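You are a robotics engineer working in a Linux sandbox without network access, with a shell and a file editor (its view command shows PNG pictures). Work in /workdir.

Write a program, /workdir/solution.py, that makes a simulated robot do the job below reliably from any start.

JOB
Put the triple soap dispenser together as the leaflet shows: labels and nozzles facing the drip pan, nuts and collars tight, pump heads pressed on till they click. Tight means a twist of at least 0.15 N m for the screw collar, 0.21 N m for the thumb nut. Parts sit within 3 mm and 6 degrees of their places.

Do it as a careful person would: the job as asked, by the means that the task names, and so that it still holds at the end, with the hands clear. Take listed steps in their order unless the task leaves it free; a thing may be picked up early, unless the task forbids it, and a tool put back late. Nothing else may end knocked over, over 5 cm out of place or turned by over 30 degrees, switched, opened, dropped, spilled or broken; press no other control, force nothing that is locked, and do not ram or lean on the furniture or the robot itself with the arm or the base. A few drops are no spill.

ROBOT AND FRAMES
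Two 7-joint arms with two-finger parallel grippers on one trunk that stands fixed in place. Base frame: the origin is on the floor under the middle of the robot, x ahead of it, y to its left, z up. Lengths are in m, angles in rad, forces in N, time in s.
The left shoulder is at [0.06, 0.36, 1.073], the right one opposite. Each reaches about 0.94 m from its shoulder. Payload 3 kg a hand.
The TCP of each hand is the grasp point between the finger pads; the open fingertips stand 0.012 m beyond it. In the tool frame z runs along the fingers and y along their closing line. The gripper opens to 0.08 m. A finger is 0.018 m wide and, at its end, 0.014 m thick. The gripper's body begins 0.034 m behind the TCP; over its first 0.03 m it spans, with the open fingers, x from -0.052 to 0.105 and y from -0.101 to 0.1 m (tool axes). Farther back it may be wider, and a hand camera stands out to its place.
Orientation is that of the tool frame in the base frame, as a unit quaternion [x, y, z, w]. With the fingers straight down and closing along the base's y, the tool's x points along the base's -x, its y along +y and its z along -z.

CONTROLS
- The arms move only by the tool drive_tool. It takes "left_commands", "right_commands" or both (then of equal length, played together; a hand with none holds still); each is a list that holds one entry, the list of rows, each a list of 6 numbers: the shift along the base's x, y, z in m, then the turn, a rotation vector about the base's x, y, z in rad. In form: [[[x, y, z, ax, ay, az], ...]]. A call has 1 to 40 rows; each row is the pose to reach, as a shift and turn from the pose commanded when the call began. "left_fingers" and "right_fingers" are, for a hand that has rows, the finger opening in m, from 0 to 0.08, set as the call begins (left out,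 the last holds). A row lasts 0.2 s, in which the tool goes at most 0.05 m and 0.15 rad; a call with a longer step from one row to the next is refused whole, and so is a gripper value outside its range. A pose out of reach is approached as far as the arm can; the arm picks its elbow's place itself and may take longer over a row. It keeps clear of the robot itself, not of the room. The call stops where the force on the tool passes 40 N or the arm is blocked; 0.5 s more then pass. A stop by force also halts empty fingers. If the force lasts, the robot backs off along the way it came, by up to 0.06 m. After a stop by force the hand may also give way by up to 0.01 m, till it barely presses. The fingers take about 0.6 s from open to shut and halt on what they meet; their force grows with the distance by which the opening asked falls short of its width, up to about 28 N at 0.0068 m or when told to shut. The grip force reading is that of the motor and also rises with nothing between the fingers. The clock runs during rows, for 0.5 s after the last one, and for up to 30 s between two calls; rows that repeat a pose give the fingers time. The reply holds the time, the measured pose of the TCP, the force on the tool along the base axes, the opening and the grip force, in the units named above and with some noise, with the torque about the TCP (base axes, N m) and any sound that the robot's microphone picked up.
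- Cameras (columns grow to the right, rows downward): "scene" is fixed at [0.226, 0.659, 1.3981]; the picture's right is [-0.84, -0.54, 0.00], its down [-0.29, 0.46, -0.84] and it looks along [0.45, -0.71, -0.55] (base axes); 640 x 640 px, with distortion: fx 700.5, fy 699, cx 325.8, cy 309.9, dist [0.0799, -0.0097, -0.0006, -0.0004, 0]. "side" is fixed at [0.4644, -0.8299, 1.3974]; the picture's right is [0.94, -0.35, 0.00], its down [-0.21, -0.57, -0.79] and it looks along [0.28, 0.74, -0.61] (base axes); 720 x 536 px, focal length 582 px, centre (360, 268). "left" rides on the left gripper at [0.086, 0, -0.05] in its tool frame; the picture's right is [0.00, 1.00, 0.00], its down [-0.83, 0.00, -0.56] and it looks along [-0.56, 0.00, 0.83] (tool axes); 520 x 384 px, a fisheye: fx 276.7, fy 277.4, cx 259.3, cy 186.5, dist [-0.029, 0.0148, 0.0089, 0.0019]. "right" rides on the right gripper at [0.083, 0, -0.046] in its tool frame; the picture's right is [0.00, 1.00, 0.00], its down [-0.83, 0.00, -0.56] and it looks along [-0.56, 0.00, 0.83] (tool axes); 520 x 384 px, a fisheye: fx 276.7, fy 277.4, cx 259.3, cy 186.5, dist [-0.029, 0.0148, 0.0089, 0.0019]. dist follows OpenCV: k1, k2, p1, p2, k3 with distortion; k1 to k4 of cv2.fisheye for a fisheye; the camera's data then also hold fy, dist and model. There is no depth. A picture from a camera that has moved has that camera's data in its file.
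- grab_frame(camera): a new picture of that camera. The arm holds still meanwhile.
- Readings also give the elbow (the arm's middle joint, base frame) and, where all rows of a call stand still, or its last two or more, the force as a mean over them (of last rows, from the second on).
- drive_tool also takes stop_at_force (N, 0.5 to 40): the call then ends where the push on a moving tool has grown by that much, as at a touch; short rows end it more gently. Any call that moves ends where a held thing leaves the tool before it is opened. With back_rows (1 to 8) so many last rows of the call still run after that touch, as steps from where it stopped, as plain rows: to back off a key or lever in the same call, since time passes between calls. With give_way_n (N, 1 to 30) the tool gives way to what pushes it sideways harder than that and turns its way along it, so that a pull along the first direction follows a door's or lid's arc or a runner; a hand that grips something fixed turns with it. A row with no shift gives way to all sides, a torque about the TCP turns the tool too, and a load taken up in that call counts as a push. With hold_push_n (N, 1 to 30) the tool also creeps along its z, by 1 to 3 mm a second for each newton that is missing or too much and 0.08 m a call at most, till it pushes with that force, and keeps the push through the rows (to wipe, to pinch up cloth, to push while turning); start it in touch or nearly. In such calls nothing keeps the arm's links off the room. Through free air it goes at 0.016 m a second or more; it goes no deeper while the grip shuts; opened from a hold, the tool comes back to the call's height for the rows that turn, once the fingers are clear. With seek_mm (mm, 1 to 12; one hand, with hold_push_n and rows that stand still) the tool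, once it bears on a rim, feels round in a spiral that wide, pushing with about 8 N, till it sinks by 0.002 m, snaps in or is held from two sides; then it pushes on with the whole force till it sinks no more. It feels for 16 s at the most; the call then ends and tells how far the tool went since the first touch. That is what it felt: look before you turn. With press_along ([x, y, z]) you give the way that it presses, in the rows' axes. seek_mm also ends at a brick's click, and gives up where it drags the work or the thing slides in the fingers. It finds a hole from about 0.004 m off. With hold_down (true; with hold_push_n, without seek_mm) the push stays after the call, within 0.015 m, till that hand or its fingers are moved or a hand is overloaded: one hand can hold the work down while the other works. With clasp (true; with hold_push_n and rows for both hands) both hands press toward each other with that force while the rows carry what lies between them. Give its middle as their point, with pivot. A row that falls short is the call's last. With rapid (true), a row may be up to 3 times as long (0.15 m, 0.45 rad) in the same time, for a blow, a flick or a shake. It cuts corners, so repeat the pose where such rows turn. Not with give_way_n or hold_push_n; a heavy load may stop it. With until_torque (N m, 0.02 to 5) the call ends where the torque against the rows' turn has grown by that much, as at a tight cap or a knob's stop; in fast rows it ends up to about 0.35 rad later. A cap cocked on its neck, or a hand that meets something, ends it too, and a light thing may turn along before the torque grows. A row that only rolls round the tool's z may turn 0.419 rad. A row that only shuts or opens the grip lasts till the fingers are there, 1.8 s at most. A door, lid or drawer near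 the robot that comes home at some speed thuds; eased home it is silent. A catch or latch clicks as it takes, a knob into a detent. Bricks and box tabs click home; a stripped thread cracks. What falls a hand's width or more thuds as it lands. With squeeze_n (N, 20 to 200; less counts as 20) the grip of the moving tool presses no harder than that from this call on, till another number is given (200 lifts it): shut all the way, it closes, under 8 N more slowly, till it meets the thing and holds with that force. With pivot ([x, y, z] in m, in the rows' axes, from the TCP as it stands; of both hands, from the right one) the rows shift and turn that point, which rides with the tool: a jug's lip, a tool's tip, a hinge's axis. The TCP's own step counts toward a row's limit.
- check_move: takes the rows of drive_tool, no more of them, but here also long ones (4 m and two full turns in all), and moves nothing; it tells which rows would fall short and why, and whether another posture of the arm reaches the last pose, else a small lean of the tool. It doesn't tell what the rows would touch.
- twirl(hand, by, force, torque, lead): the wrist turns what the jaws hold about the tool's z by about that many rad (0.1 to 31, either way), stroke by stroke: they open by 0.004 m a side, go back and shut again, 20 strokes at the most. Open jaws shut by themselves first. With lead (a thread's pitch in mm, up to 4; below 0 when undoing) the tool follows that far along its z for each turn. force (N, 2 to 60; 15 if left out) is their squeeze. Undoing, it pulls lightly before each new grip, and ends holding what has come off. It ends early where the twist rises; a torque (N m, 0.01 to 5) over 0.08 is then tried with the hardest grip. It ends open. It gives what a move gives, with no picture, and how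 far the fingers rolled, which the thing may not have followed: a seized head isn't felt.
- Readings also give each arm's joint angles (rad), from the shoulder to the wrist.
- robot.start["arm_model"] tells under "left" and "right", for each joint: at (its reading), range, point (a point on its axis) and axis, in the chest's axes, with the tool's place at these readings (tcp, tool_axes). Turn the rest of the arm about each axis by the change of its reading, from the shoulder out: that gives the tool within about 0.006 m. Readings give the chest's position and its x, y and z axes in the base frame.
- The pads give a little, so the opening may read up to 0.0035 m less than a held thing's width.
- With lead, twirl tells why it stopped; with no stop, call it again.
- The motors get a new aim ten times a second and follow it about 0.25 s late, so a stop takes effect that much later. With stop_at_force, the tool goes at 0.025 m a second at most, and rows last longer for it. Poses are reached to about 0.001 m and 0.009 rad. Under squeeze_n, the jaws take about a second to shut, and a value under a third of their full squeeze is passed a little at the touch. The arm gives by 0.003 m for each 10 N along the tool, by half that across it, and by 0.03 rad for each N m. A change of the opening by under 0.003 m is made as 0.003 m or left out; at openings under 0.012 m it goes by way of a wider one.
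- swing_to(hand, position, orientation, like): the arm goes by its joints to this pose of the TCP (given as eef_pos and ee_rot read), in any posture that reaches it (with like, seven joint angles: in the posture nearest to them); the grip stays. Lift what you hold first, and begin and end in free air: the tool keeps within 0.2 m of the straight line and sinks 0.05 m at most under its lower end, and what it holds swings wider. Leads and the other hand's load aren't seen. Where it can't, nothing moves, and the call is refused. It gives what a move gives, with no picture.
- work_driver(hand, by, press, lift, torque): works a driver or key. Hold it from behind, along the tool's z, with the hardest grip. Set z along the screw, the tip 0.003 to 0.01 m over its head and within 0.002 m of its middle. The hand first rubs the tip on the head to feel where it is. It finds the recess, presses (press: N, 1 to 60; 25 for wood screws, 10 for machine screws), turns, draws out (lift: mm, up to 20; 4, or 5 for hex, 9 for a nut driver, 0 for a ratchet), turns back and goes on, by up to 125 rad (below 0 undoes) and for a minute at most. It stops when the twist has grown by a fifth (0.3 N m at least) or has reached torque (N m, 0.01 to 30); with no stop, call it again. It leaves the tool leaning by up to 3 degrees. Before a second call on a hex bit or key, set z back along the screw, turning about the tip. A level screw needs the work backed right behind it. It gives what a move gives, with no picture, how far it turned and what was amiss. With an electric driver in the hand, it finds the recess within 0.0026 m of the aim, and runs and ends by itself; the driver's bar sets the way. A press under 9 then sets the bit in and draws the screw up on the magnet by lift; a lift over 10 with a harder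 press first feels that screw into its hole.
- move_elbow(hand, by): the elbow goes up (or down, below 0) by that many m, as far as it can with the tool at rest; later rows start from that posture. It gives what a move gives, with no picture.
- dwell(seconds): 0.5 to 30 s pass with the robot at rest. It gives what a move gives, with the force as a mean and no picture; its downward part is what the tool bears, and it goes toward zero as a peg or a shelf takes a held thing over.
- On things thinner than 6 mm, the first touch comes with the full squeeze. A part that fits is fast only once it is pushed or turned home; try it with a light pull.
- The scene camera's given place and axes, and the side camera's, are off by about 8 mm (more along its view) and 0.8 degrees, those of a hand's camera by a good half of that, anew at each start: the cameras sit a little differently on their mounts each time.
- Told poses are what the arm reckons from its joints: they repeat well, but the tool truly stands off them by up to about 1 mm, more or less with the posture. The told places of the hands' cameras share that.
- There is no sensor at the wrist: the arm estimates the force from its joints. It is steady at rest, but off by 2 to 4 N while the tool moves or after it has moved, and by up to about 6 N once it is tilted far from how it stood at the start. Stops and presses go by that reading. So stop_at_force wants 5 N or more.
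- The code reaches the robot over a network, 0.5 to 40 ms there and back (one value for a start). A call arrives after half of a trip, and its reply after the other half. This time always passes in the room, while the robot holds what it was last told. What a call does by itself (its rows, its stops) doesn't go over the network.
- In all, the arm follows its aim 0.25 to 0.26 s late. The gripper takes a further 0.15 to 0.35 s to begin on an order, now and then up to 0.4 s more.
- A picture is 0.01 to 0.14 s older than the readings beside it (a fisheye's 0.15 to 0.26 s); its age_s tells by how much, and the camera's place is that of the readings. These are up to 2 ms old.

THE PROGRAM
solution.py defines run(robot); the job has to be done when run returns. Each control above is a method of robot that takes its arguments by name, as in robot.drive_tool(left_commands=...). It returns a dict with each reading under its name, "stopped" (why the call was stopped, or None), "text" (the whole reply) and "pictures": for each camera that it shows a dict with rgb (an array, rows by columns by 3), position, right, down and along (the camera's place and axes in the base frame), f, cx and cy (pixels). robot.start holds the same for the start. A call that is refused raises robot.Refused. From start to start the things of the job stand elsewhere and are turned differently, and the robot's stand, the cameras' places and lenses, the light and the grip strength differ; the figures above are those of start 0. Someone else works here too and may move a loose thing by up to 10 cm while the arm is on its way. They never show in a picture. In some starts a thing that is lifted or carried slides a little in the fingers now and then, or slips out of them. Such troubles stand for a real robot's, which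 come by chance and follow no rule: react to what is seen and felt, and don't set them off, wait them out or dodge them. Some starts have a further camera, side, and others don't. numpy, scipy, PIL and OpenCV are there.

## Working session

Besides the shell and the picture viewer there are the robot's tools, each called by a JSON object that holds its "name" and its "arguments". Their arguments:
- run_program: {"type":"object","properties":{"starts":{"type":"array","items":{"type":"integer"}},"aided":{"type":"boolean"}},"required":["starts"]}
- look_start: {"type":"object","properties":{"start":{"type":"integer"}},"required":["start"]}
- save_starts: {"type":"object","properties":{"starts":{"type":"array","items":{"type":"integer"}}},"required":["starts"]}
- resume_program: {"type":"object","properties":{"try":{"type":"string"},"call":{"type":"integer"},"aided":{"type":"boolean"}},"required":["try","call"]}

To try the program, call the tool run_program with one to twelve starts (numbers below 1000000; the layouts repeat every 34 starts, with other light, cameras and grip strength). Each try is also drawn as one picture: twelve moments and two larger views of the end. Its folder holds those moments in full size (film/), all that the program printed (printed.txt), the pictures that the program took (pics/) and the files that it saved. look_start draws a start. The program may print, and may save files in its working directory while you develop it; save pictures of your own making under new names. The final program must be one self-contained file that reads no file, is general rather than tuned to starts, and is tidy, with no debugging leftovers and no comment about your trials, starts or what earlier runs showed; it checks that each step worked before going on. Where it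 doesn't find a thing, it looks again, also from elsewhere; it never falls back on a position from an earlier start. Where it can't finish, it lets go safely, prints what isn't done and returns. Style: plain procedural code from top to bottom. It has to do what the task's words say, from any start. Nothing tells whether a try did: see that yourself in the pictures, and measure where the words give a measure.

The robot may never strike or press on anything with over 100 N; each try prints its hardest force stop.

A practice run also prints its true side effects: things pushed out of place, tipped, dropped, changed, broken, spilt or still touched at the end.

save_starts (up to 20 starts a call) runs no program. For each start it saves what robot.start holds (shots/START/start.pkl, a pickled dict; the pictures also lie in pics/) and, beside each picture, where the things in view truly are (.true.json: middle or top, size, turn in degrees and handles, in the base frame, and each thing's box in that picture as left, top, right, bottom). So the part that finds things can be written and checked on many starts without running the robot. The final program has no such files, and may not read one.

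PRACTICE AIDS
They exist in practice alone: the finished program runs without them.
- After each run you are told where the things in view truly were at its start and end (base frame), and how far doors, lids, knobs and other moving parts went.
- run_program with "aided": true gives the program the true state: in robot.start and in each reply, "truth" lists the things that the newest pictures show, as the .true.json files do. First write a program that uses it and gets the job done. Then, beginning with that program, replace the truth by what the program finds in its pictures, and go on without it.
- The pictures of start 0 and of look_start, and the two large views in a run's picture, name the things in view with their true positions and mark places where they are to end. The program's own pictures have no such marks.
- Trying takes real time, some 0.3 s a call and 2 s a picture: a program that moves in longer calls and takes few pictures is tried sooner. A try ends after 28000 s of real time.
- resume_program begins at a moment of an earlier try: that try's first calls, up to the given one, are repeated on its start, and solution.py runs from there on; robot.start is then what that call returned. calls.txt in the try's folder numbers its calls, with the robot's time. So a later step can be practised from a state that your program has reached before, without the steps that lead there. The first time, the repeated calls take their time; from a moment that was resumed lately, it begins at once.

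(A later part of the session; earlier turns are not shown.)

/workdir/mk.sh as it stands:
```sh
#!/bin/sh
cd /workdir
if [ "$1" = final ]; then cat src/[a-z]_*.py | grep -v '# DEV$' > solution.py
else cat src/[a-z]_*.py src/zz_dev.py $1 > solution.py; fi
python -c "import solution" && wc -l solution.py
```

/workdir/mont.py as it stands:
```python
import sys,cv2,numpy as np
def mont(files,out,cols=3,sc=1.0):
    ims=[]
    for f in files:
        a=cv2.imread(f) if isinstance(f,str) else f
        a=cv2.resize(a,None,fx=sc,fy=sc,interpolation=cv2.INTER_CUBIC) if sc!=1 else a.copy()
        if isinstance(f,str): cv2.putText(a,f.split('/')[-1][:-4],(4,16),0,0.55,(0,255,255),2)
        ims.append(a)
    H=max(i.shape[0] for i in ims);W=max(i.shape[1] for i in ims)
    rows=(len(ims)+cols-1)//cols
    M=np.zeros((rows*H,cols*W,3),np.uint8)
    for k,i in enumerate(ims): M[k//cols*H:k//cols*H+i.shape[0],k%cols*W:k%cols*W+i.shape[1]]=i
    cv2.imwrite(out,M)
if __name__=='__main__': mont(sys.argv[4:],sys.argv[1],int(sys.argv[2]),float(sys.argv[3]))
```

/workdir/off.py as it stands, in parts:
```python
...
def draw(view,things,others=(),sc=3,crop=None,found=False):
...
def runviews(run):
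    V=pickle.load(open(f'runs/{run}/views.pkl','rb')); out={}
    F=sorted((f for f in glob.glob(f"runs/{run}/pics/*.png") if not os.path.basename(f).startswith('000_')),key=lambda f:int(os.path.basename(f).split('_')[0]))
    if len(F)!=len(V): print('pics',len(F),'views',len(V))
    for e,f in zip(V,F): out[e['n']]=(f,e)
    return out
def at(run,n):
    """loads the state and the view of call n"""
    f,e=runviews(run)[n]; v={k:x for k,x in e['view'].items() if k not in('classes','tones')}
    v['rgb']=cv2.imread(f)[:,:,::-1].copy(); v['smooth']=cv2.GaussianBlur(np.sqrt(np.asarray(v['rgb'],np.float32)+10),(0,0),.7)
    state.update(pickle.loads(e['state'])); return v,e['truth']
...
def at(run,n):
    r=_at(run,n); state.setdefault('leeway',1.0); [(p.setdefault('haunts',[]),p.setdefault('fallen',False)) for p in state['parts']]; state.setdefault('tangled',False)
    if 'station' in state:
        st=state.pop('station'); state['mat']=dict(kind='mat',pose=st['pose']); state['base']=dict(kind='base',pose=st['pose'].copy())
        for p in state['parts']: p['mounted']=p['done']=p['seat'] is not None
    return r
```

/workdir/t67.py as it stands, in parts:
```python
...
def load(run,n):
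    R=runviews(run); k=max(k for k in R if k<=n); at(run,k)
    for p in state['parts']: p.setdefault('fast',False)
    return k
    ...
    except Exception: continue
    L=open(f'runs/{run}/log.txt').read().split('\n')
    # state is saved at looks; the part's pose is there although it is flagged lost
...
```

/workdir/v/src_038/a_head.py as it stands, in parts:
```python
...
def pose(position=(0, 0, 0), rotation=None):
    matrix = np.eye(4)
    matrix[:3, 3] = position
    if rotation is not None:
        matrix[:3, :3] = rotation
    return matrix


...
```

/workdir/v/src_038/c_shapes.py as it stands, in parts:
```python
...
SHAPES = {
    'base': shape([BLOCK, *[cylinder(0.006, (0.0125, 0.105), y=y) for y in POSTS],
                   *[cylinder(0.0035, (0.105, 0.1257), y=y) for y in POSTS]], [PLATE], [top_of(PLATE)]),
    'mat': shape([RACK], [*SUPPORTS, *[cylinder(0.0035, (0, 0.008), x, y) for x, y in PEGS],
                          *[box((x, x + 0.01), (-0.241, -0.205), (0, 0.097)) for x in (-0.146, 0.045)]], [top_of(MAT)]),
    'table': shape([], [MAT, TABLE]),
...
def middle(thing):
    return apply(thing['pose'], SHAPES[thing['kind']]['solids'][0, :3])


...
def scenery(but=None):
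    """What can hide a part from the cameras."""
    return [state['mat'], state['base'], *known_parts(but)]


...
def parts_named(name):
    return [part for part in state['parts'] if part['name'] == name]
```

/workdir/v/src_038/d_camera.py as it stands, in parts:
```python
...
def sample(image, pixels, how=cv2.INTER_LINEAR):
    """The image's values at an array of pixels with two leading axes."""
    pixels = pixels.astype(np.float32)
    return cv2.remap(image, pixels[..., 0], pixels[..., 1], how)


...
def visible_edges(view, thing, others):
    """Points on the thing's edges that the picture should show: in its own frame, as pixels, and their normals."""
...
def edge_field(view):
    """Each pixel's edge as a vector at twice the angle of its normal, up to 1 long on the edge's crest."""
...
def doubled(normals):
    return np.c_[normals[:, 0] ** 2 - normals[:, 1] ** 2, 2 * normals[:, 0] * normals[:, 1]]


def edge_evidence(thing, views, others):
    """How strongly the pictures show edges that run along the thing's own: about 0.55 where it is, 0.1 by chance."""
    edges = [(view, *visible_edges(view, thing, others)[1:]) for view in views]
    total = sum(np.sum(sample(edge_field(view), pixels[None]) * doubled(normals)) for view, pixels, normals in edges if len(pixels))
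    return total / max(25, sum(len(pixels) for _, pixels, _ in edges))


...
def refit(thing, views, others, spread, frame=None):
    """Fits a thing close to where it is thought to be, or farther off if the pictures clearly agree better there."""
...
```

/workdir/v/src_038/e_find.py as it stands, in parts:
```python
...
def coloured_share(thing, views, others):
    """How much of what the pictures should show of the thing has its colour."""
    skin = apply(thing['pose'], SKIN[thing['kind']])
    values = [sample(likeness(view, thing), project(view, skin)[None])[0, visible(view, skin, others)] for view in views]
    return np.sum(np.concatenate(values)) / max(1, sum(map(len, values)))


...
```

View /workdir/runs/038_start218/film.png

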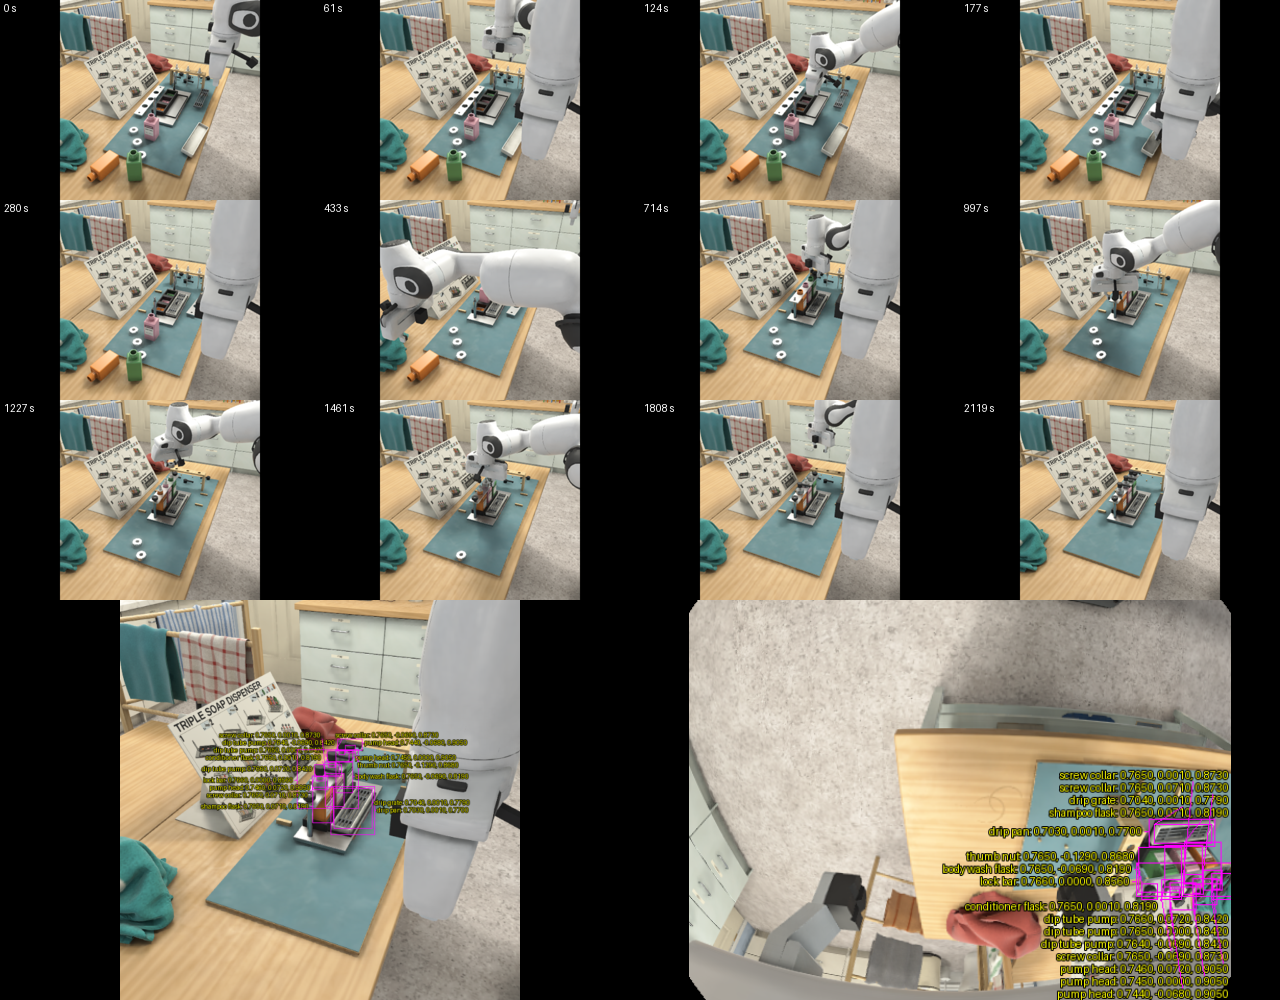

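```bash
cd /workdir; grep -l CRASH runs/02*/log.txt runs/03*/log.txt; ./mk.sh final; grep -n "note(\|DEV\|truth\|pickle\|open(" solution.py; python -m pyflakes solution.py 2>&1 | head; awk 'length>150' solution.py | wc -l; awk 'length>130' solution.py | wc -l; awk 'length>120' solution.py | wc -l; python - <<'EOF'
import ast,re,collections
s=open('solution.py').read(); t=ast.parse(s)
names=[n.name for n in t.body if isinstance(n,(ast.FunctionDef,ast.ClassDef))]+[x.id for n in t.body if isinstance(n,ast.Assign) for x in n.targets if isinstance(x,ast.Name)]
print('unused',[n for n in names if len(re.findall(r'\b'+n+r'\b',s))<2])
print('dups',[n for n,c in collections.Counter(names).items() if c>1])
for f in ast.walk(t):
    if isinstance(f,ast.FunctionDef):
        st={x.id for x in ast.walk(f) if isinstance(x,ast.Name) and isinstance(x.ctx,ast.Store)}|{a.arg for a in f.args.args}
        ld={x.id for x in ast.walk(f) if isinstance(x,ast.Name) and isinstance(x.ctx,ast.Load)}
        if st-ld-{'_'}: print(f.name,st-ld-{'_'})
print([ (f.name,f.end_lineno-f.lineno) for f in t.body if isinstance(f,ast.FunctionDef) and f.end_lineno-f.lineno>28])
print([f.name for f in t.body if isinstance(f,ast.FunctionDef) and not ast.get_docstring(f) and f.end_lineno-f.lineno>5])
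EOF
grep -n "^ *#" solution.py
```

```text
runs/022_start3/log.txt
1985 solution.py
1332:def take_note(part, found, views, needed):
1370:            take_note(part, max(expected[-1], key=score_of), views, 0.42)
1379:            take_note(part, found, views, 0.31)
python3.13: No module named pyflakes
3
49
99
unused []
dups []
recover {'mishap'}
[('calibrate_by_features', 29), ('fit', 34), ('make_grips', 42), ('put_down', 37)]
['call', 'make_grips', 'take_note', 'get_ready', 'assemble', 'run']
19:# ---------------------------------------------------------------- poses
67:# ---------------------------------------------------------------- arms
172:# ---------------------------------------------------------------- shapes
173:# A solid is [centre x, y, z, half size x, y, z, round]; round ones are cylinders along z.
174:# A shape's 'solids' hide and collide; its 'outline' holds the edges that show well in a picture.
217:# The base's frame lies under its middle pocket, with x away from the drip pan; the mat's lies where the base is set out.
218:# A part's frame lies under its middle, with the label or nozzle toward -x.
350:# ---------------------------------------------------------------- cameras
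352:# How far a hand's camera may sit off its told place, along and about its own axes.
439:# ---------------------------------------------------------------- fitting shapes to edges
560:# ---------------------------------------------------------------- finding things
562:# Colours as log(red / green) and log(blue / green), counted from the mat's.
565:# How bright the grey parts are, as the log of their ratio to the mat.
570:# The ways a part can rest, as turns about its x and y in degrees, and the turn about the vertical after which it repeats.
573:# The further ways in which it can rest after a fall.
575:# How high above the mat a falling part may be caught: on the base's plate, on the pan or the block, on the rack or the bar.
878:# ---------------------------------------------------------------- keeping clear
968:# ---------------------------------------------------------------- ways to grip
1183:# ---------------------------------------------------------------- getting about and looking
1187:# Places of the hand for the first pictures, in the mat's x and y, and its height, yaw and lean.
1477:# ---------------------------------------------------------------- handling parts
1479:# How far above its seat a part may stop and still be in it, and by what shifts along the tool's x and y and turns to try again if it isn't.
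1483:# The twist to screw to, and the thread's pitch in mm.
1485:# The longest turn of the fingers on a collar that keeps them off the nozzles.
1487:# How far a part goes down from its seat when it is made fast.
1489:# Below this opening there is nothing between the fingers.
1647:        # Feeling around would swivel a head in the fingers.
1935:# ---------------------------------------------------------------- the job
```

```bash
cd /workdir; sed -n 20,33p runs/037_start200/log.txt | cut -c1-200; sed -n 105,128p runs/037_start200/calls.txt | cut -c1-150; cat > t75.py <<'EOF'
from off import *
run='037_start200'
R=runviews(run); ns=sorted(R); ims=[]
for n in ns:
    if 100<n<140:
        v,_=at(run,n); print(n,v['tool'][:3,3].round(3))
        ims.append(draw(v,parts_named('pan'),sc=1))
cv2.imwrite('v/o.png',np.vstack([np.hstack(ims[:3]),np.hstack(ims[3:6])]))
EOF
python t75.py
```

```text
55 t116 touch right -0.002709 [0.702 -0.099 0.775]
64 t138 touch left 3.991e-05 [0.702 -0.060 0.773]
66 t140 touch left -6.009e-05 [0.702 -0.060 0.773]
84 t164 base 0.70 [-0.0141 0.0263 -0.0094] 0.02202 [0.764 -0.100 0.749]
84 t164 PLAN pan right 8.751e-06 seat [0.000 0.000 -1.000 0.580 -0.001 0.769] [0.000 0.000 -1.000 0.679 -0.100 0.780] 0.0023
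92 t183 confirm pan 0.48 0.64 0.38 [-4.2 -0.2 -0.3] 
96 t187 confirm pan 0.33 0.48 0.29 [0.0163 -0.0001 -0.0155] 
98 t190 gripped pan 0.0022 0.0023 41.70 [0.1 -0.5 1.9]
104 t195 held pan 0.44 [-0.002 0.735 -0.421] [-0.122 0.261 -0.195]  0.0022
106 t198 lowered pan 4.25 True [0.0000 -0.0000]
108 t216 sought pan [-1.4 -0.5 2.0]
126 t244 base 0.58 [0.157 0.037 -0.003] -0.03576 [0.764 -0.099 0.749]
126 t244 confirm pan 0.30 0.82 0.27 [-0.737 -0.246 0.726] 
126 t244 MISHAP the pan is not where it was
105 196.7 s drive_tool
106 198.0 s drive_tool
107 215.1 s drive_tool
108 215.8 s drive_tool
109 218.0 s drive_tool
110 219.5 s drive_tool
111 221.3 s drive_tool
112 224.2 s drive_tool
113 226.4 s drive_tool
114 227.4 s dwell
115 227.4 s grab_frame
116 228.2 s drive_tool
117 232.7 s drive_tool
118 233.8 s drive_tool
119 236.0 s drive_tool
120 237.0 s dwell
121 237.0 s grab_frame
122 237.9 s drive_tool
123 240.8 s drive_tool
124 243.0 s drive_tool
125 244.0 s dwell
126 244.0 s grab_frame
127 246.0 s drive_tool
128 246.9 s drive_tool
104 [ 0.678 -0.099  0.811]
115 [ 0.775 -0.1    0.895]
121 [ 0.765 -0.099  0.895]
126 [ 0.715 -0.15   0.895]
132 [ 0.762 -0.099  0.91 ]
138 [ 0.752 -0.1    0.911]
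```

View /workdir/v/o.png

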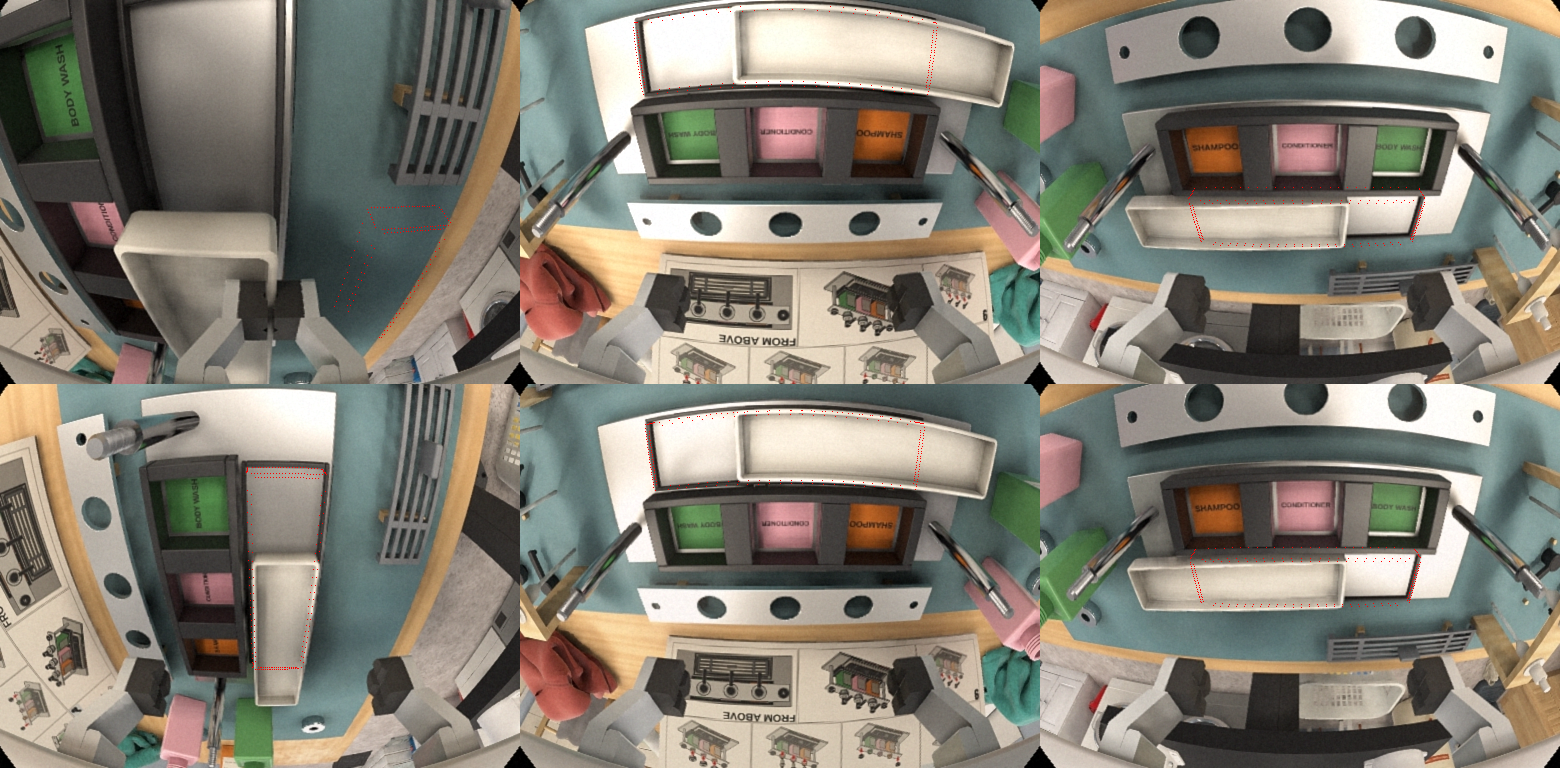

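```bash
cd /workdir; cat > t76.py <<'EOF'
from off import *
import re
def note(*a): pass
def ends(thing,views,others):
    L=SHAPES[thing['kind']]['solids'][0,4]*0.95; tot=cnt=0
    for v in views:
        p,px,nr=visible_edges(v,thing,others); m=abs(p[:,1])>L
        if m.any(): tot+=np.sum(sample(edge_field(v),px[m][None])*doubled(nr[m])); cnt+=m.sum()
    return tot/max(1,cnt),cnt
rows=[]
for run in sys.argv[2:]:
    R=runviews(run); ns=sorted(R); L=open(f'runs/{run}/log.txt').read().split('\n')
    for i,l in enumerate(L):
        m=re.match(r'(\d+) t\d+ confirm (pan|grate|bar) ',l)
        if not m: continue
        n=int(m[1]); k=ns.index(n); use_n=ns[k-2:k+1] if L[i-1].startswith(m[1]+' ') and ' base ' in L[i-1] else [n]
        views=[at(run,j)[0] for j in use_n]; part=parts_named(m[2])[0]; others=scenery(part)
        for dy in (0,0.015,-0.03,0.06,-0.09):
            t=dict(part,pose=part['pose']@pose((0,dy,0)))
            sh=refit(t,views,others,(.003,.003,.0005 if len(views)==1 else .003,.005,.005,.04))
            off=(np.linalg.inv(part['pose'])@t['pose'])[1,3]
            rows.append((run,n,m[2],len(views),bool(part['mounted']),dy,off,sh,edge_evidence(t,views,others),coloured_share(t,views,others),*ends(t,views,others),np.linalg.norm(middle(t)-middle(dict(part,pose=part['pose']@pose((0,dy,0)))))))
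pickle.dump(rows,open(sys.argv[1],'wb'))
EOF
time (timeout 570 python t76.py v/e1.pkl $(cd runs; ls -d 038_*) & timeout 570 python t76.py v/e2.pkl $(cd runs; ls -d 037_*|grep -v 192); wait); ls v/e?.pkl
```

```text
v/e1.pkl
v/e2.pkl
real	1m46.485s
user	3m18.661s
sys	0m3.061s
```

```bash
cd /workdir; python - <<'EOF'
import pickle,numpy as np
R=pickle.load(open('v/e1.pkl','rb'))+pickle.load(open('v/e2.pkl','rb'))
for kind in ('pan','grate','bar'):
  for nv in (1,3):
    for dy in (0,0.015,-0.03,0.06,-0.09):
        r=[x for x in R if x[2]==kind and x[3]==nv and x[5]==dy]
        if not r: continue
        A=np.array([x[6:] for x in r],float)
        passed=(A[:,1]>=.3)&(A[:,6]<.01)&~((A[:,3]<.3)&(A[:,2]<.18))
        B=A[passed]
        q=lambda a:np.percentile(a,(0,5,50,95,100)).round(2) if len(a) else ''
        print(kind,nv,dy,len(r),'passed',passed.sum(),'share',q(B[:,1]),'ends',q(B[:,4]),'cnt',q(B[:,5]))
print([ (x[0],x[1],x[2],round(x[7],2),round(x[10],2),int(x[11])) for x in R if x[5]==0 and x[10]<.25])
EOF
```

```text
pan 1 0 69 passed 67 share [0.33 0.46 0.72 0.84 0.96] ends [-0.14  0.    0.52  0.64  0.89] cnt [ 0.   1.6 29.  70.4 78. ]
pan 1 0.015 69 passed 58 share [0.35 0.46 0.69 0.85 0.88] ends [-0.    0.    0.24  0.48  0.5 ] cnt [ 0.    0.   13.   68.15 75.  ]
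pan 1 -0.03 69 passed 63 share [0.3  0.35 0.5  0.75 0.94] ends [-0.08 -0.07 -0.    0.46  0.92] cnt [ 0.  0. 59. 66. 69.]
pan 1 0.06 69 passed 62 share [0.32 0.39 0.54 0.66 0.78] ends [-0.09 -0.05  0.05  0.73  0.86] cnt [ 3.  7. 40. 58. 63.]
pan 1 -0.09 69 passed 59 share [0.31 0.31 0.44 0.6  0.67] ends [-0.15 -0.08  0.02  0.12  0.28] cnt [15.  18.8 38.  43.  44. ]
pan 3 0 8 passed 8 share [0.35 0.41 0.59 0.68 0.69] ends [0.13 0.22 0.42 0.47 0.48] cnt [135.   139.9  153.5  164.25 166.  ]
pan 3 0.015 8 passed 7 share [0.41 0.42 0.47 0.53 0.53] ends [-0.02 -0.    0.07  0.23  0.25] cnt [125.  128.3 150.  164.6 170. ]
pan 3 -0.03 8 passed 6 share [0.37 0.37 0.39 0.4  0.41] ends [-0.05 -0.04 -0.01  0.02  0.03] cnt [132.  134.5 153.  161.  161. ]
pan 3 0.06 8 passed 6 share [0.31 0.32 0.35 0.49 0.53] ends [-0.07 -0.06 -0.03  0.24  0.31] cnt [118. 119. 127. 142. 142.]
pan 3 -0.09 8 passed 0 share  ends  cnt 
grate 1 0 70 passed 69 share [0.32 0.44 0.58 0.83 0.86] ends [0.   0.   0.22 0.69 0.73] cnt [ 0.  0. 12. 23. 24.]
grate 1 0.015 70 passed 59 share [0.35 0.37 0.56 0.74 0.8 ] ends [-0.37 -0.31  0.    0.29  0.88] cnt [ 0.   0.  10.  21.2 23. ]
grate 1 -0.03 70 passed 69 share [0.3  0.33 0.52 0.61 0.69] ends [-0.15 -0.07  0.35  0.87  0.9 ] cnt [ 0.  6. 14. 21. 21.]
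grate 1 0.06 70 passed 58 share [0.31 0.32 0.45 0.56 0.72] ends [-0.35 -0.34 -0.21  0.    0.  ] cnt [ 0.  0. 10. 14. 15.]
grate 1 -0.09 70 passed 23 share [0.3  0.31 0.35 0.46 0.5 ] ends [-0.36 -0.27 -0.1   0.05  0.18] cnt [ 5.  5. 16. 18. 18.]
grate 3 0 2 passed 2 share [0.55 0.56 0.62 0.68 0.68] ends [0. 0. 0. 0. 0.] cnt [0. 0. 0. 0. 0.]
grate 3 0.015 2 passed 2 share [0.36 0.37 0.46 0.55 0.56] ends [0.25 0.27 0.47 0.67 0.7 ] cnt [17.   17.45 21.5  25.55 26.  ]
grate 3 -0.03 2 passed 2 share [0.33 0.34 0.43 0.52 0.53] ends [0.15 0.15 0.17 0.19 0.19] cnt [37.   37.75 44.5  51.25 52.  ]
grate 3 0.06 2 passed 0 share  ends  cnt 
grate 3 -0.09 2 passed 0 share  ends  cnt 
bar 1 0 135 passed 135 share [0.43 0.5  0.63 0.82 0.85] ends [0.   0.   0.69 0.84 0.85] cnt [ 0.  0. 18. 28. 28.]
bar 1 0.015 135 passed 28 share [0.3  0.31 0.35 0.58 0.78] ends [-0.1  -0.09  0.    0.    0.42] cnt [ 0.    0.    0.   18.65 21.  ]
bar 1 -0.03 135 passed 42 share [0.3  0.3  0.34 0.5  0.59] ends [-0.05 -0.02 -0.    0.11  0.51] cnt [ 0.   9.1 11.  14.  14. ]
bar 1 0.06 135 passed 115 share [0.3  0.4  0.55 0.7  0.81] ends [-0.42 -0.28  0.    0.23  0.25] cnt [ 0.   0.   9.  17.3 20. ]
bar 1 -0.09 135 passed 66 share [0.3  0.31 0.45 0.63 0.73] ends [-0.21 -0.18  0.15  0.22  0.26] cnt [ 0.    2.25  9.5  13.   19.  ]
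bar 3 0 5 passed 5 share [0.63 0.63 0.71 0.72 0.73] ends [0.6  0.6  0.63 0.66 0.66] cnt [40.  40.  41.  44.8 45. ]
bar 3 0.015 5 passed 1 share [0.32 0.32 0.32 0.32 0.32] ends [-0.04 -0.04 -0.04 -0.04 -0.04] cnt [40. 40. 40. 40. 40.]
bar 3 -0.03 5 passed 1 share [0.32 0.32 0.32 0.32 0.32] ends [-0.03 -0.03 -0.03 -0.03 -0.03] cnt [47. 47. 47. 47. 47.]
bar 3 0.06 5 passed 4 share [0.36 0.36 0.46 0.57 0.57] ends [-0.27 -0.25 -0.03  0.12  0.13] cnt [10.  10.3 14.5 22.1 23. ]
bar 3 -0.09 5 passed 1 share [0.31 0.31 0.31 0.31 0.31] ends [0.11 0.11 0.11 0.11 0.11] cnt [33. 33. 33. 33. 33.]
[('038_start213', 116, 'grate', np.float64(0.49), 0.0, 0), ('038_start213', 129, 'grate', np.float64(0.44), 0.0, 0), ('038_start213', 236, 'bar', np.float64(0.69), 0.0, 0), ('038_start213', 240, 'bar', np.float64(0.52), 0.0, 0), ('038_start213', 254, 'bar', np.float64(0.66), 0.0, 0), ('038_start216', 93, 'pan', np.float64(0.65), 0.0, 0), ('038_start216', 115, 'grate', np.float64(0.57), 0.0, 0), ('038_start216', 128, 'grate', np.float64(0.56), 0.0, 0), ('038_start216', 262, 'bar', np.float64(0.74), 0.0, 0), ('038_start216', 266, 'bar', np.float64(0.59), 0.0, 0), ('038_start216', 280, 'bar', np.float64(0.58), 0.0, 0), ('038_start217', 95, 'pan', np.float64(0.64), 0.0, 0), ('038_start217', 150, 'grate', np.float64(0.6), 0.0, 0), ('038_start217', 288, 'bar', np.float64(0.7), 0.0, 0), ('038_start217', 292, 'bar', np.float64(0.59), 0.0, 0), ('038_start217', 305, 'bar', np.float64(0.71), 0.0, 0), ('038_start218', 134, 'grate', np.float64(0.44), 0.0, 0), ('038_start218', 318, 'bar', np.float64(0.77), 0.0, 0), ('038_start218', 322, 'bar', np.float64(0.59), 0.0, 0), ('038_start218', 336, 'bar', np.float64(0.64), 0.0, 0), ('038_start219', 128, 'grate', np.float64(0.6), 0.0, 0), ('038_start219', 236, 'bar',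 np.float64(0.68), 0.0, 0), ('038_start219', 240, 'bar', np.float64(0.52), 0.0, 0), ('038_start222', 92, 'pan', np.float64(0.79), 0.0, 0), ('038_start222', 114, 'grate', np.float64(0.54), 0.0, 0), ('038_start222', 127, 'grate', np.float64(0.52), 0.0, 0), ('038_start222', 303, 'bar', np.float64(0.55), 0.0, 0), ('038_start223', 132, 'grate', np.float64(0.44), 0.0, 0), ('038_start223', 145, 'grate', np.float64(0.6), 0.0, 0), ('038_start223', 150, 'grate', np.float64(0.56), 0.0, 0), ('038_start223', 154, 'grate', np.float64(0.6), 0.0, 0), ('038_start223', 183, 'grate', np.float64(0.68), 0.0, 0), ('038_start223', 327, 'bar', np.float64(0.71), 0.0, 0), ('038_start223', 331, 'bar', np.float64(0.43), 0.0, 0), ('038_start223', 344, 'bar', np.float64(0.76), 0.0, 0), ('038_start227', 132, 'grate', np.float64(0.51), 0.0, 0), ('038_start227', 145, 'grate', np.float64(0.6), 0.0, 0), ('038_start227', 276, 'bar', np.float64(0.85), 0.0, 0), ('038_start227', 280, 'bar', np.float64(0.6), 0.0, 0), ('038_start228', 115, 'grate', np.float64(0.58), 0.0, 0), ('038_start228', 128, 'grate', np.float64(0.56), 0.0, 0), ('038_start228', 236, 'bar', np.float64(0.66), 0.0, 0), ('038_start228', 240, 'bar', np.float64(0.63), 0.0, 0), ('038_start228', 253, 'bar', np.float64(0.61), 0.0, 0), ('038_start231', 128, 'grate', np.float64(0.6), 0.0, 0), ('038_start231', 272, 'bar', np.float64(0.81), 0.0, 0), ('038_start231', 276, 'bar', np.float64(0.63), 0.0, 0), ('038_start231', 290, 'bar', np.float64(0.59), 0.0, 0), ('038_start232', 134, 'grate', np.float64(0.56), 0.0, 0), ('038_start232', 239, 'bar', np.float64(0.75), 0.0, 0), ('038_start232', 243, 'bar', np.float64(0.58), 0.0, 0), ('038_start232', 256, 'bar', np.float64(0.82), 0.0, 0), ('038_start235', 115, 'grate', np.float64(0.58), 0.0, 0), ('038_start235',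 128, 'grate', np.float64(0.52), 0.0, 0), ('038_start235', 235, 'bar', np.float64(0.69), 0.0, 0), ('038_start235', 239, 'bar', np.float64(0.63), 0.0, 0), ('038_start235', 252, 'bar', np.float64(0.6), 0.0, 0), ('037_start177', 151, 'grate', np.float64(0.55), 0.0, 0), ('037_start177', 294, 'bar', np.float64(0.65), 0.0, 0), ('037_start178', 149, 'grate', np.float64(0.2), 0.0, 0), ('037_start178', 286, 'bar', np.float64(0.61), 0.0, 0), ('037_start178', 290, 'bar', np.float64(0.59), 0.0, 0), ('037_start180', 131, 'grate', np.float64(0.52), np.float64(0.24), 16), ('037_start180', 144, 'grate', np.float64(0.44), 0.0, 0), ('037_start180', 291, 'bar', np.float64(0.85), 0.0, 0), ('037_start180', 295, 'bar', np.float64(0.55), 0.0, 0), ('037_start180', 309, 'bar', np.float64(0.55), 0.0, 0), ('037_start187', 177, 'grate', np.float64(0.54), 0.0, 0), ('037_start187', 190, 'grate', np.float64(0.64), 0.0, 0), ('037_start187', 303, 'bar', np.float64(0.74), 0.0, 0), ('037_start187', 307, 'bar', np.float64(0.59), 0.0, 0), ('037_start187', 320, 'bar', np.float64(0.66), 0.0, 0), ('037_start190', 119, 'grate', np.float64(0.51), np.float64(0.14), 16), ('037_start190', 133, 'grate', np.float64(0.32), 0.0, 0), ('037_start190', 238, 'bar', np.float64(0.43), 0.0, 0), ('037_start191', 115, 'grate', np.float64(0.72), np.float64(0.22), 20), ('037_start191', 119, 'grate', np.float64(0.51), np.float64(0.05), 16), ('037_start191', 133, 'grate', np.float64(0.32), 0.0, 0), ('037_start191', 238, 'bar', np.float64(0.58), 0.0, 0), ('037_start195', 133, 'grate', np.float64(0.52), 0.0, 0), ('037_start195', 249, 'bar', np.float64(0.79), 0.0, 0), ('037_start195', 253, 'bar', np.float64(0.56), 0.0, 0), ('037_start195', 266, 'bar', np.float64(0.61), 0.0, 0), ('037_start196', 115, 'grate', np.float64(0.48), np.float64(0.06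), 16), ('037_start196', 128, 'grate', np.float64(0.56), 0.0, 0), ('037_start196', 233, 'bar', np.float64(0.67), 0.0, 0), ('037_start196', 237, 'bar', np.float64(0.54), 0.0, 0), ('037_start196', 250, 'bar', np.float64(0.7), 0.0, 0), ('037_start199', 127, 'grate', np.float64(0.52), 0.0, 0), ('037_start199', 228, 'bar', np.float64(0.45), 0.0, 0), ('037_start200', 92, 'pan', np.float64(0.48), np.float64(0.12), 19), ('037_start200', 96, 'pan', np.float64(0.33), np.float64(0.01), 5), ('037_start200', 126, 'pan', np.float64(0.35), np.float64(0.13), 151), ('037_start200', 148, 'pan', np.float64(0.39), np.float64(-0.05), 18), ('037_start200', 152, 'pan', np.float64(0.45), np.float64(-0.14), 3), ('037_start200', 193, 'pan', np.float64(0.22), np.float64(-0.02), 41), ('037_start200', 197, 'pan', np.float64(0.24), np.float64(-0.12), 7), ('037_start200', 294, 'grate', np.float64(0.36), 0.0, 0), ('037_start200', 303, 'bar', np.float64(0.56), np.float64(0.23), 18), ('037_start200', 396, 'bar', np.float64(0.65), 0.0, 0), ('037_start200', 400, 'bar', np.float64(0.58), 0.0, 0), ('037_start200', 413, 'bar', np.float64(0.68), 0.0, 0), ('037_start202', 145, 'grate', np.float64(0.52), 0.0, 0), ('037_start202', 251, 'bar', np.float64(0.83), 0.0, 0), ('037_start202', 255, 'bar', np.float64(0.52), 0.0, 0)]
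```

```bash
cd /workdir; cat > t77.py <<'EOF'
from off import *
import re
def note(*a): pass
rows=[]; S=np.arange(-.2,.2001,.00125)
for run in sys.argv[2:]:
    R=runviews(run); ns=sorted(R); L=open(f'runs/{run}/log.txt').read().split('\n')
    for i,l in enumerate(L):
        m=re.match(r'(\d+) t\d+ confirm (pan|grate|bar) ',l)
        if not m: continue
        n=int(m[1]); k=ns.index(n); use_n=ns[k-2:k+1] if L[i-1].startswith(m[1]+' ') and ' base ' in L[i-1] else [n]
        views=[at(run,j)[0] for j in use_n]; part=parts_named(m[2])[0]; others=scenery(part)
        t=dict(part); sh=refit(t,views,others,(.003,.003,.0005 if len(views)==1 else .003,.005,.005,.04))
        t0=time.time()
        E=[edge_evidence(dict(t,pose=t['pose']@pose((0,s,0))),views,others) for s in S]
        role='placed' if 'confirm' not in L[i+1] and 'gripped' not in L[i+1] and 'PLAN' not in L[i-1] else 'hover' if 'PLAN' in L[i-1] else 'grip'
        rows.append((run,n,m[2],len(views),role,sh,np.array(E),time.time()-t0))
pickle.dump(rows,open(sys.argv[1],'wb'))
EOF
time (timeout 570 python t77.py v/e1.pkl $(cd runs; ls -d 038_*) & timeout 570 python t77.py v/e2.pkl $(cd runs; ls -d 037_*|grep -v 192); wait); cat > t78.py <<'EOF'
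import pickle,numpy as np
R=pickle.load(open('v/e1.pkl','rb'))+pickle.load(open('v/e2.pkl','rb')); S=np.arange(-.2,.2001,.00125); c=160
print('time',np.mean([r[7] for r in R]))
for kind in ('pan','grate','bar'):
  for role in ('hover','grip','placed'):
    r=[x for x in R if x[2]==kind and x[4]==role]
    G=np.array([x[6][c-80:c+81].max()-x[6][c-2:c+3].max() for x in r])
    print(kind,role,len(r),'false gain',np.percentile(G,(50,90,100)).round(3),[(x[0][-3:],x[1],round(g,2),round(S[c-80+x[6][c-80:c+81].argmax()],3)) for x,g in zip(r,G) if g>.04])
    for k in (-64,-40,-24,-12,12,24,40,64):
        g=np.array([x[6][c+k-80:c+k+81].max()-x[6][c+k-2:c+k+3].max() for x in r]); ok=np.array([abs(x[6][c+k-80:c+k+81].argmax()-80+k)<=2 for x in r])
        print('   %4d mm: >.05 %.2f >.08 %.2f right %.2f'%(k*1.25,(g>.05).mean(),(g>.08).mean(),ok.mean()),end='' if k not in(-12,64) else '\n')
EOF
python t78.py | sed 's/np.float64//g'
```

```text
time 1.0779337833496938
pan hover 27 false gain [0.003 0.045 0.153] [('219', 89, (0.06), (0.009)), ('200', 92, (0.15), (0.065)), ('200', 148, (0.04), (-0.02)), ('200', 193, (0.04), (-0.044))]
    -80 mm: >.05 1.00 >.08 0.96 right 0.56    -50 mm: >.05 0.89 >.08 0.85 right 0.37    -30 mm: >.05 0.78 >.08 0.70 right 0.37    -15 mm: >.05 0.70 >.08 0.70 right 0.37
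     15 mm: >.05 0.41 >.08 0.41 right 0.37     30 mm: >.05 0.48 >.08 0.41 right 0.37     50 mm: >.05 1.00 >.08 0.85 right 0.37     80 mm: >.05 1.00 >.08 1.00 right 0.41
pan grip 26 false gain [0.013 0.055 0.197] [('187', 152, (0.07), (-0.015)), ('191', 96, (0.04), (-0.015)), ('199', 92, (0.08), (0.008)), ('200', 96, (0.2), (0.065))]
    -80 mm: >.05 0.96 >.08 0.81 right 0.35    -50 mm: >.05 0.69 >.08 0.65 right 0.31    -30 mm: >.05 0.69 >.08 0.69 right 0.27    -15 mm: >.05 0.69 >.08 0.69 right 0.27
     15 mm: >.05 0.38 >.08 0.38 right 0.27     30 mm: >.05 0.42 >.08 0.38 right 0.27     50 mm: >.05 0.42 >.08 0.42 right 0.27     80 mm: >.05 1.00 >.08 0.81 right 0.27
pan placed 24 false gain [0.007 0.039 0.075] [('218', 109, (0.04), (0.009)), ('177', 110, (0.04), (-0.027)), ('200', 126, (0.07), (0.066))]
    -80 mm: >.05 1.00 >.08 1.00 right 0.54    -50 mm: >.05 0.96 >.08 0.96 right 0.38    -30 mm: >.05 0.83 >.08 0.83 right 0.33    -15 mm: >.05 0.83 >.08 0.83 right 0.33
     15 mm: >.05 0.50 >.08 0.50 right 0.33     30 mm: >.05 0.54 >.08 0.50 right 0.33     50 mm: >.05 0.92 >.08 0.79 right 0.33     80 mm: >.05 1.00 >.08 1.00 right 0.38
grate hover 24 false gain [0.    0.    0.108] [('223', 150, (0.11), (-0.01))]
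    -80 mm: >.05 1.00 >.08 1.00 right 0.96    -50 mm: >.05 1.00 >.08 1.00 right 0.96    -30 mm: >.05 1.00 >.08 1.00 right 0.96    -15 mm: >.05 1.00 >.08 1.00 right 0.96
     15 mm: >.05 1.00 >.08 1.00 right 0.96     30 mm: >.05 1.00 >.08 0.96 right 0.96     50 mm: >.05 1.00 >.08 1.00 right 0.96     80 mm: >.05 1.00 >.08 1.00 right 0.96
grate grip 24 false gain [0.    0.    0.007] []
    -80 mm: >.05 1.00 >.08 1.00 right 0.96    -50 mm: >.05 1.00 >.08 1.00 right 0.96    -30 mm: >.05 1.00 >.08 1.00 right 0.96    -15 mm: >.05 1.00 >.08 1.00 right 0.96
     15 mm: >.05 0.96 >.08 0.96 right 0.96     30 mm: >.05 1.00 >.08 0.92 right 0.96     50 mm: >.05 1.00 >.08 1.00 right 0.33     80 mm: >.05 1.00 >.08 1.00 right 0.29
grate placed 24 false gain [0.066 0.192 0.258] [('219', 128, (0.19), (0.005)), ('222', 127, (0.09), (-0.01)), ('223', 145, (0.06), (-0.01)), ('228', 128, (0.19), (-0.011)), ('232', 134, (0.16), (0.01)), ('178', 149, (0.13), (-0.009)), ('180', 144, (0.23), (0.011)), ('191', 133, (0.12), (0.011)), ('195', 133, (0.11), (0.006)), ('196', 128, (0.19), (0.011)), ('199', 127, (0.26), (0.005)), ('200', 294, (0.07), (-0.009)), ('202', 145, (0.07), (0.005))]
    -80 mm: >.05 1.00 >.08 1.00 right 0.25    -50 mm: >.05 1.00 >.08 1.00 right 0.25    -30 mm: >.05 1.00 >.08 1.00 right 0.25    -15 mm: >.05 0.88 >.08 0.67 right 0.25
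     15 mm: >.05 1.00 >.08 1.00 right 0.25     30 mm: >.05 0.92 >.08 0.92 right 0.25     50 mm: >.05 1.00 >.08 1.00 right 0.25     80 mm: >.05 1.00 >.08 1.00 right 0.25
bar hover 47 false gain [0. 0. 0.] []
    -80 mm: >.05 1.00 >.08 1.00 right 1.00    -50 mm: >.05 1.00 >.08 1.00 right 1.00    -30 mm: >.05 1.00 >.08 1.00 right 1.00    -15 mm: >.05 1.00 >.08 1.00 right 1.00
     15 mm: >.05 1.00 >.08 1.00 right 1.00     30 mm: >.05 1.00 >.08 1.00 right 1.00     50 mm: >.05 1.00 >.08 1.00 right 1.00     80 mm: >.05 1.00 >.08 1.00 right 1.00
bar grip 47 false gain [0.    0.001 0.033] []
    -80 mm: >.05 1.00 >.08 1.00 right 0.96    -50 mm: >.05 1.00 >.08 1.00 right 0.96    -30 mm: >.05 1.00 >.08 1.00 right 0.87    -15 mm: >.05 1.00 >.08 1.00 right 0.87
     15 mm: >.05 1.00 >.08 1.00 right 0.87     30 mm: >.05 1.00 >.08 1.00 right 0.87     50 mm: >.05 1.00 >.08 1.00 right 0.51     80 mm: >.05 1.00 >.08 0.98 right 0.51
bar placed 46 false gain [0.    0.    0.009] []
    -80 mm: >.05 1.00 >.08 0.89 right 0.85    -50 mm: >.05 1.00 >.08 1.00 right 0.89    -30 mm: >.05 1.00 >.08 1.00 right 0.93    -15 mm: >.05 0.98 >.08 0.93 right 0.93
     15 mm: >.05 1.00 >.08 1.00 right 0.93     30 mm: >.05 1.00 >.08 1.00 right 0.93     50 mm: >.05 1.00 >.08 1.00 right 1.00     80 mm: >.05 1.00 >.08 1.00 right 1.00
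real	2m57.535s
user	5m48.152s
sys	0m3.308s
```

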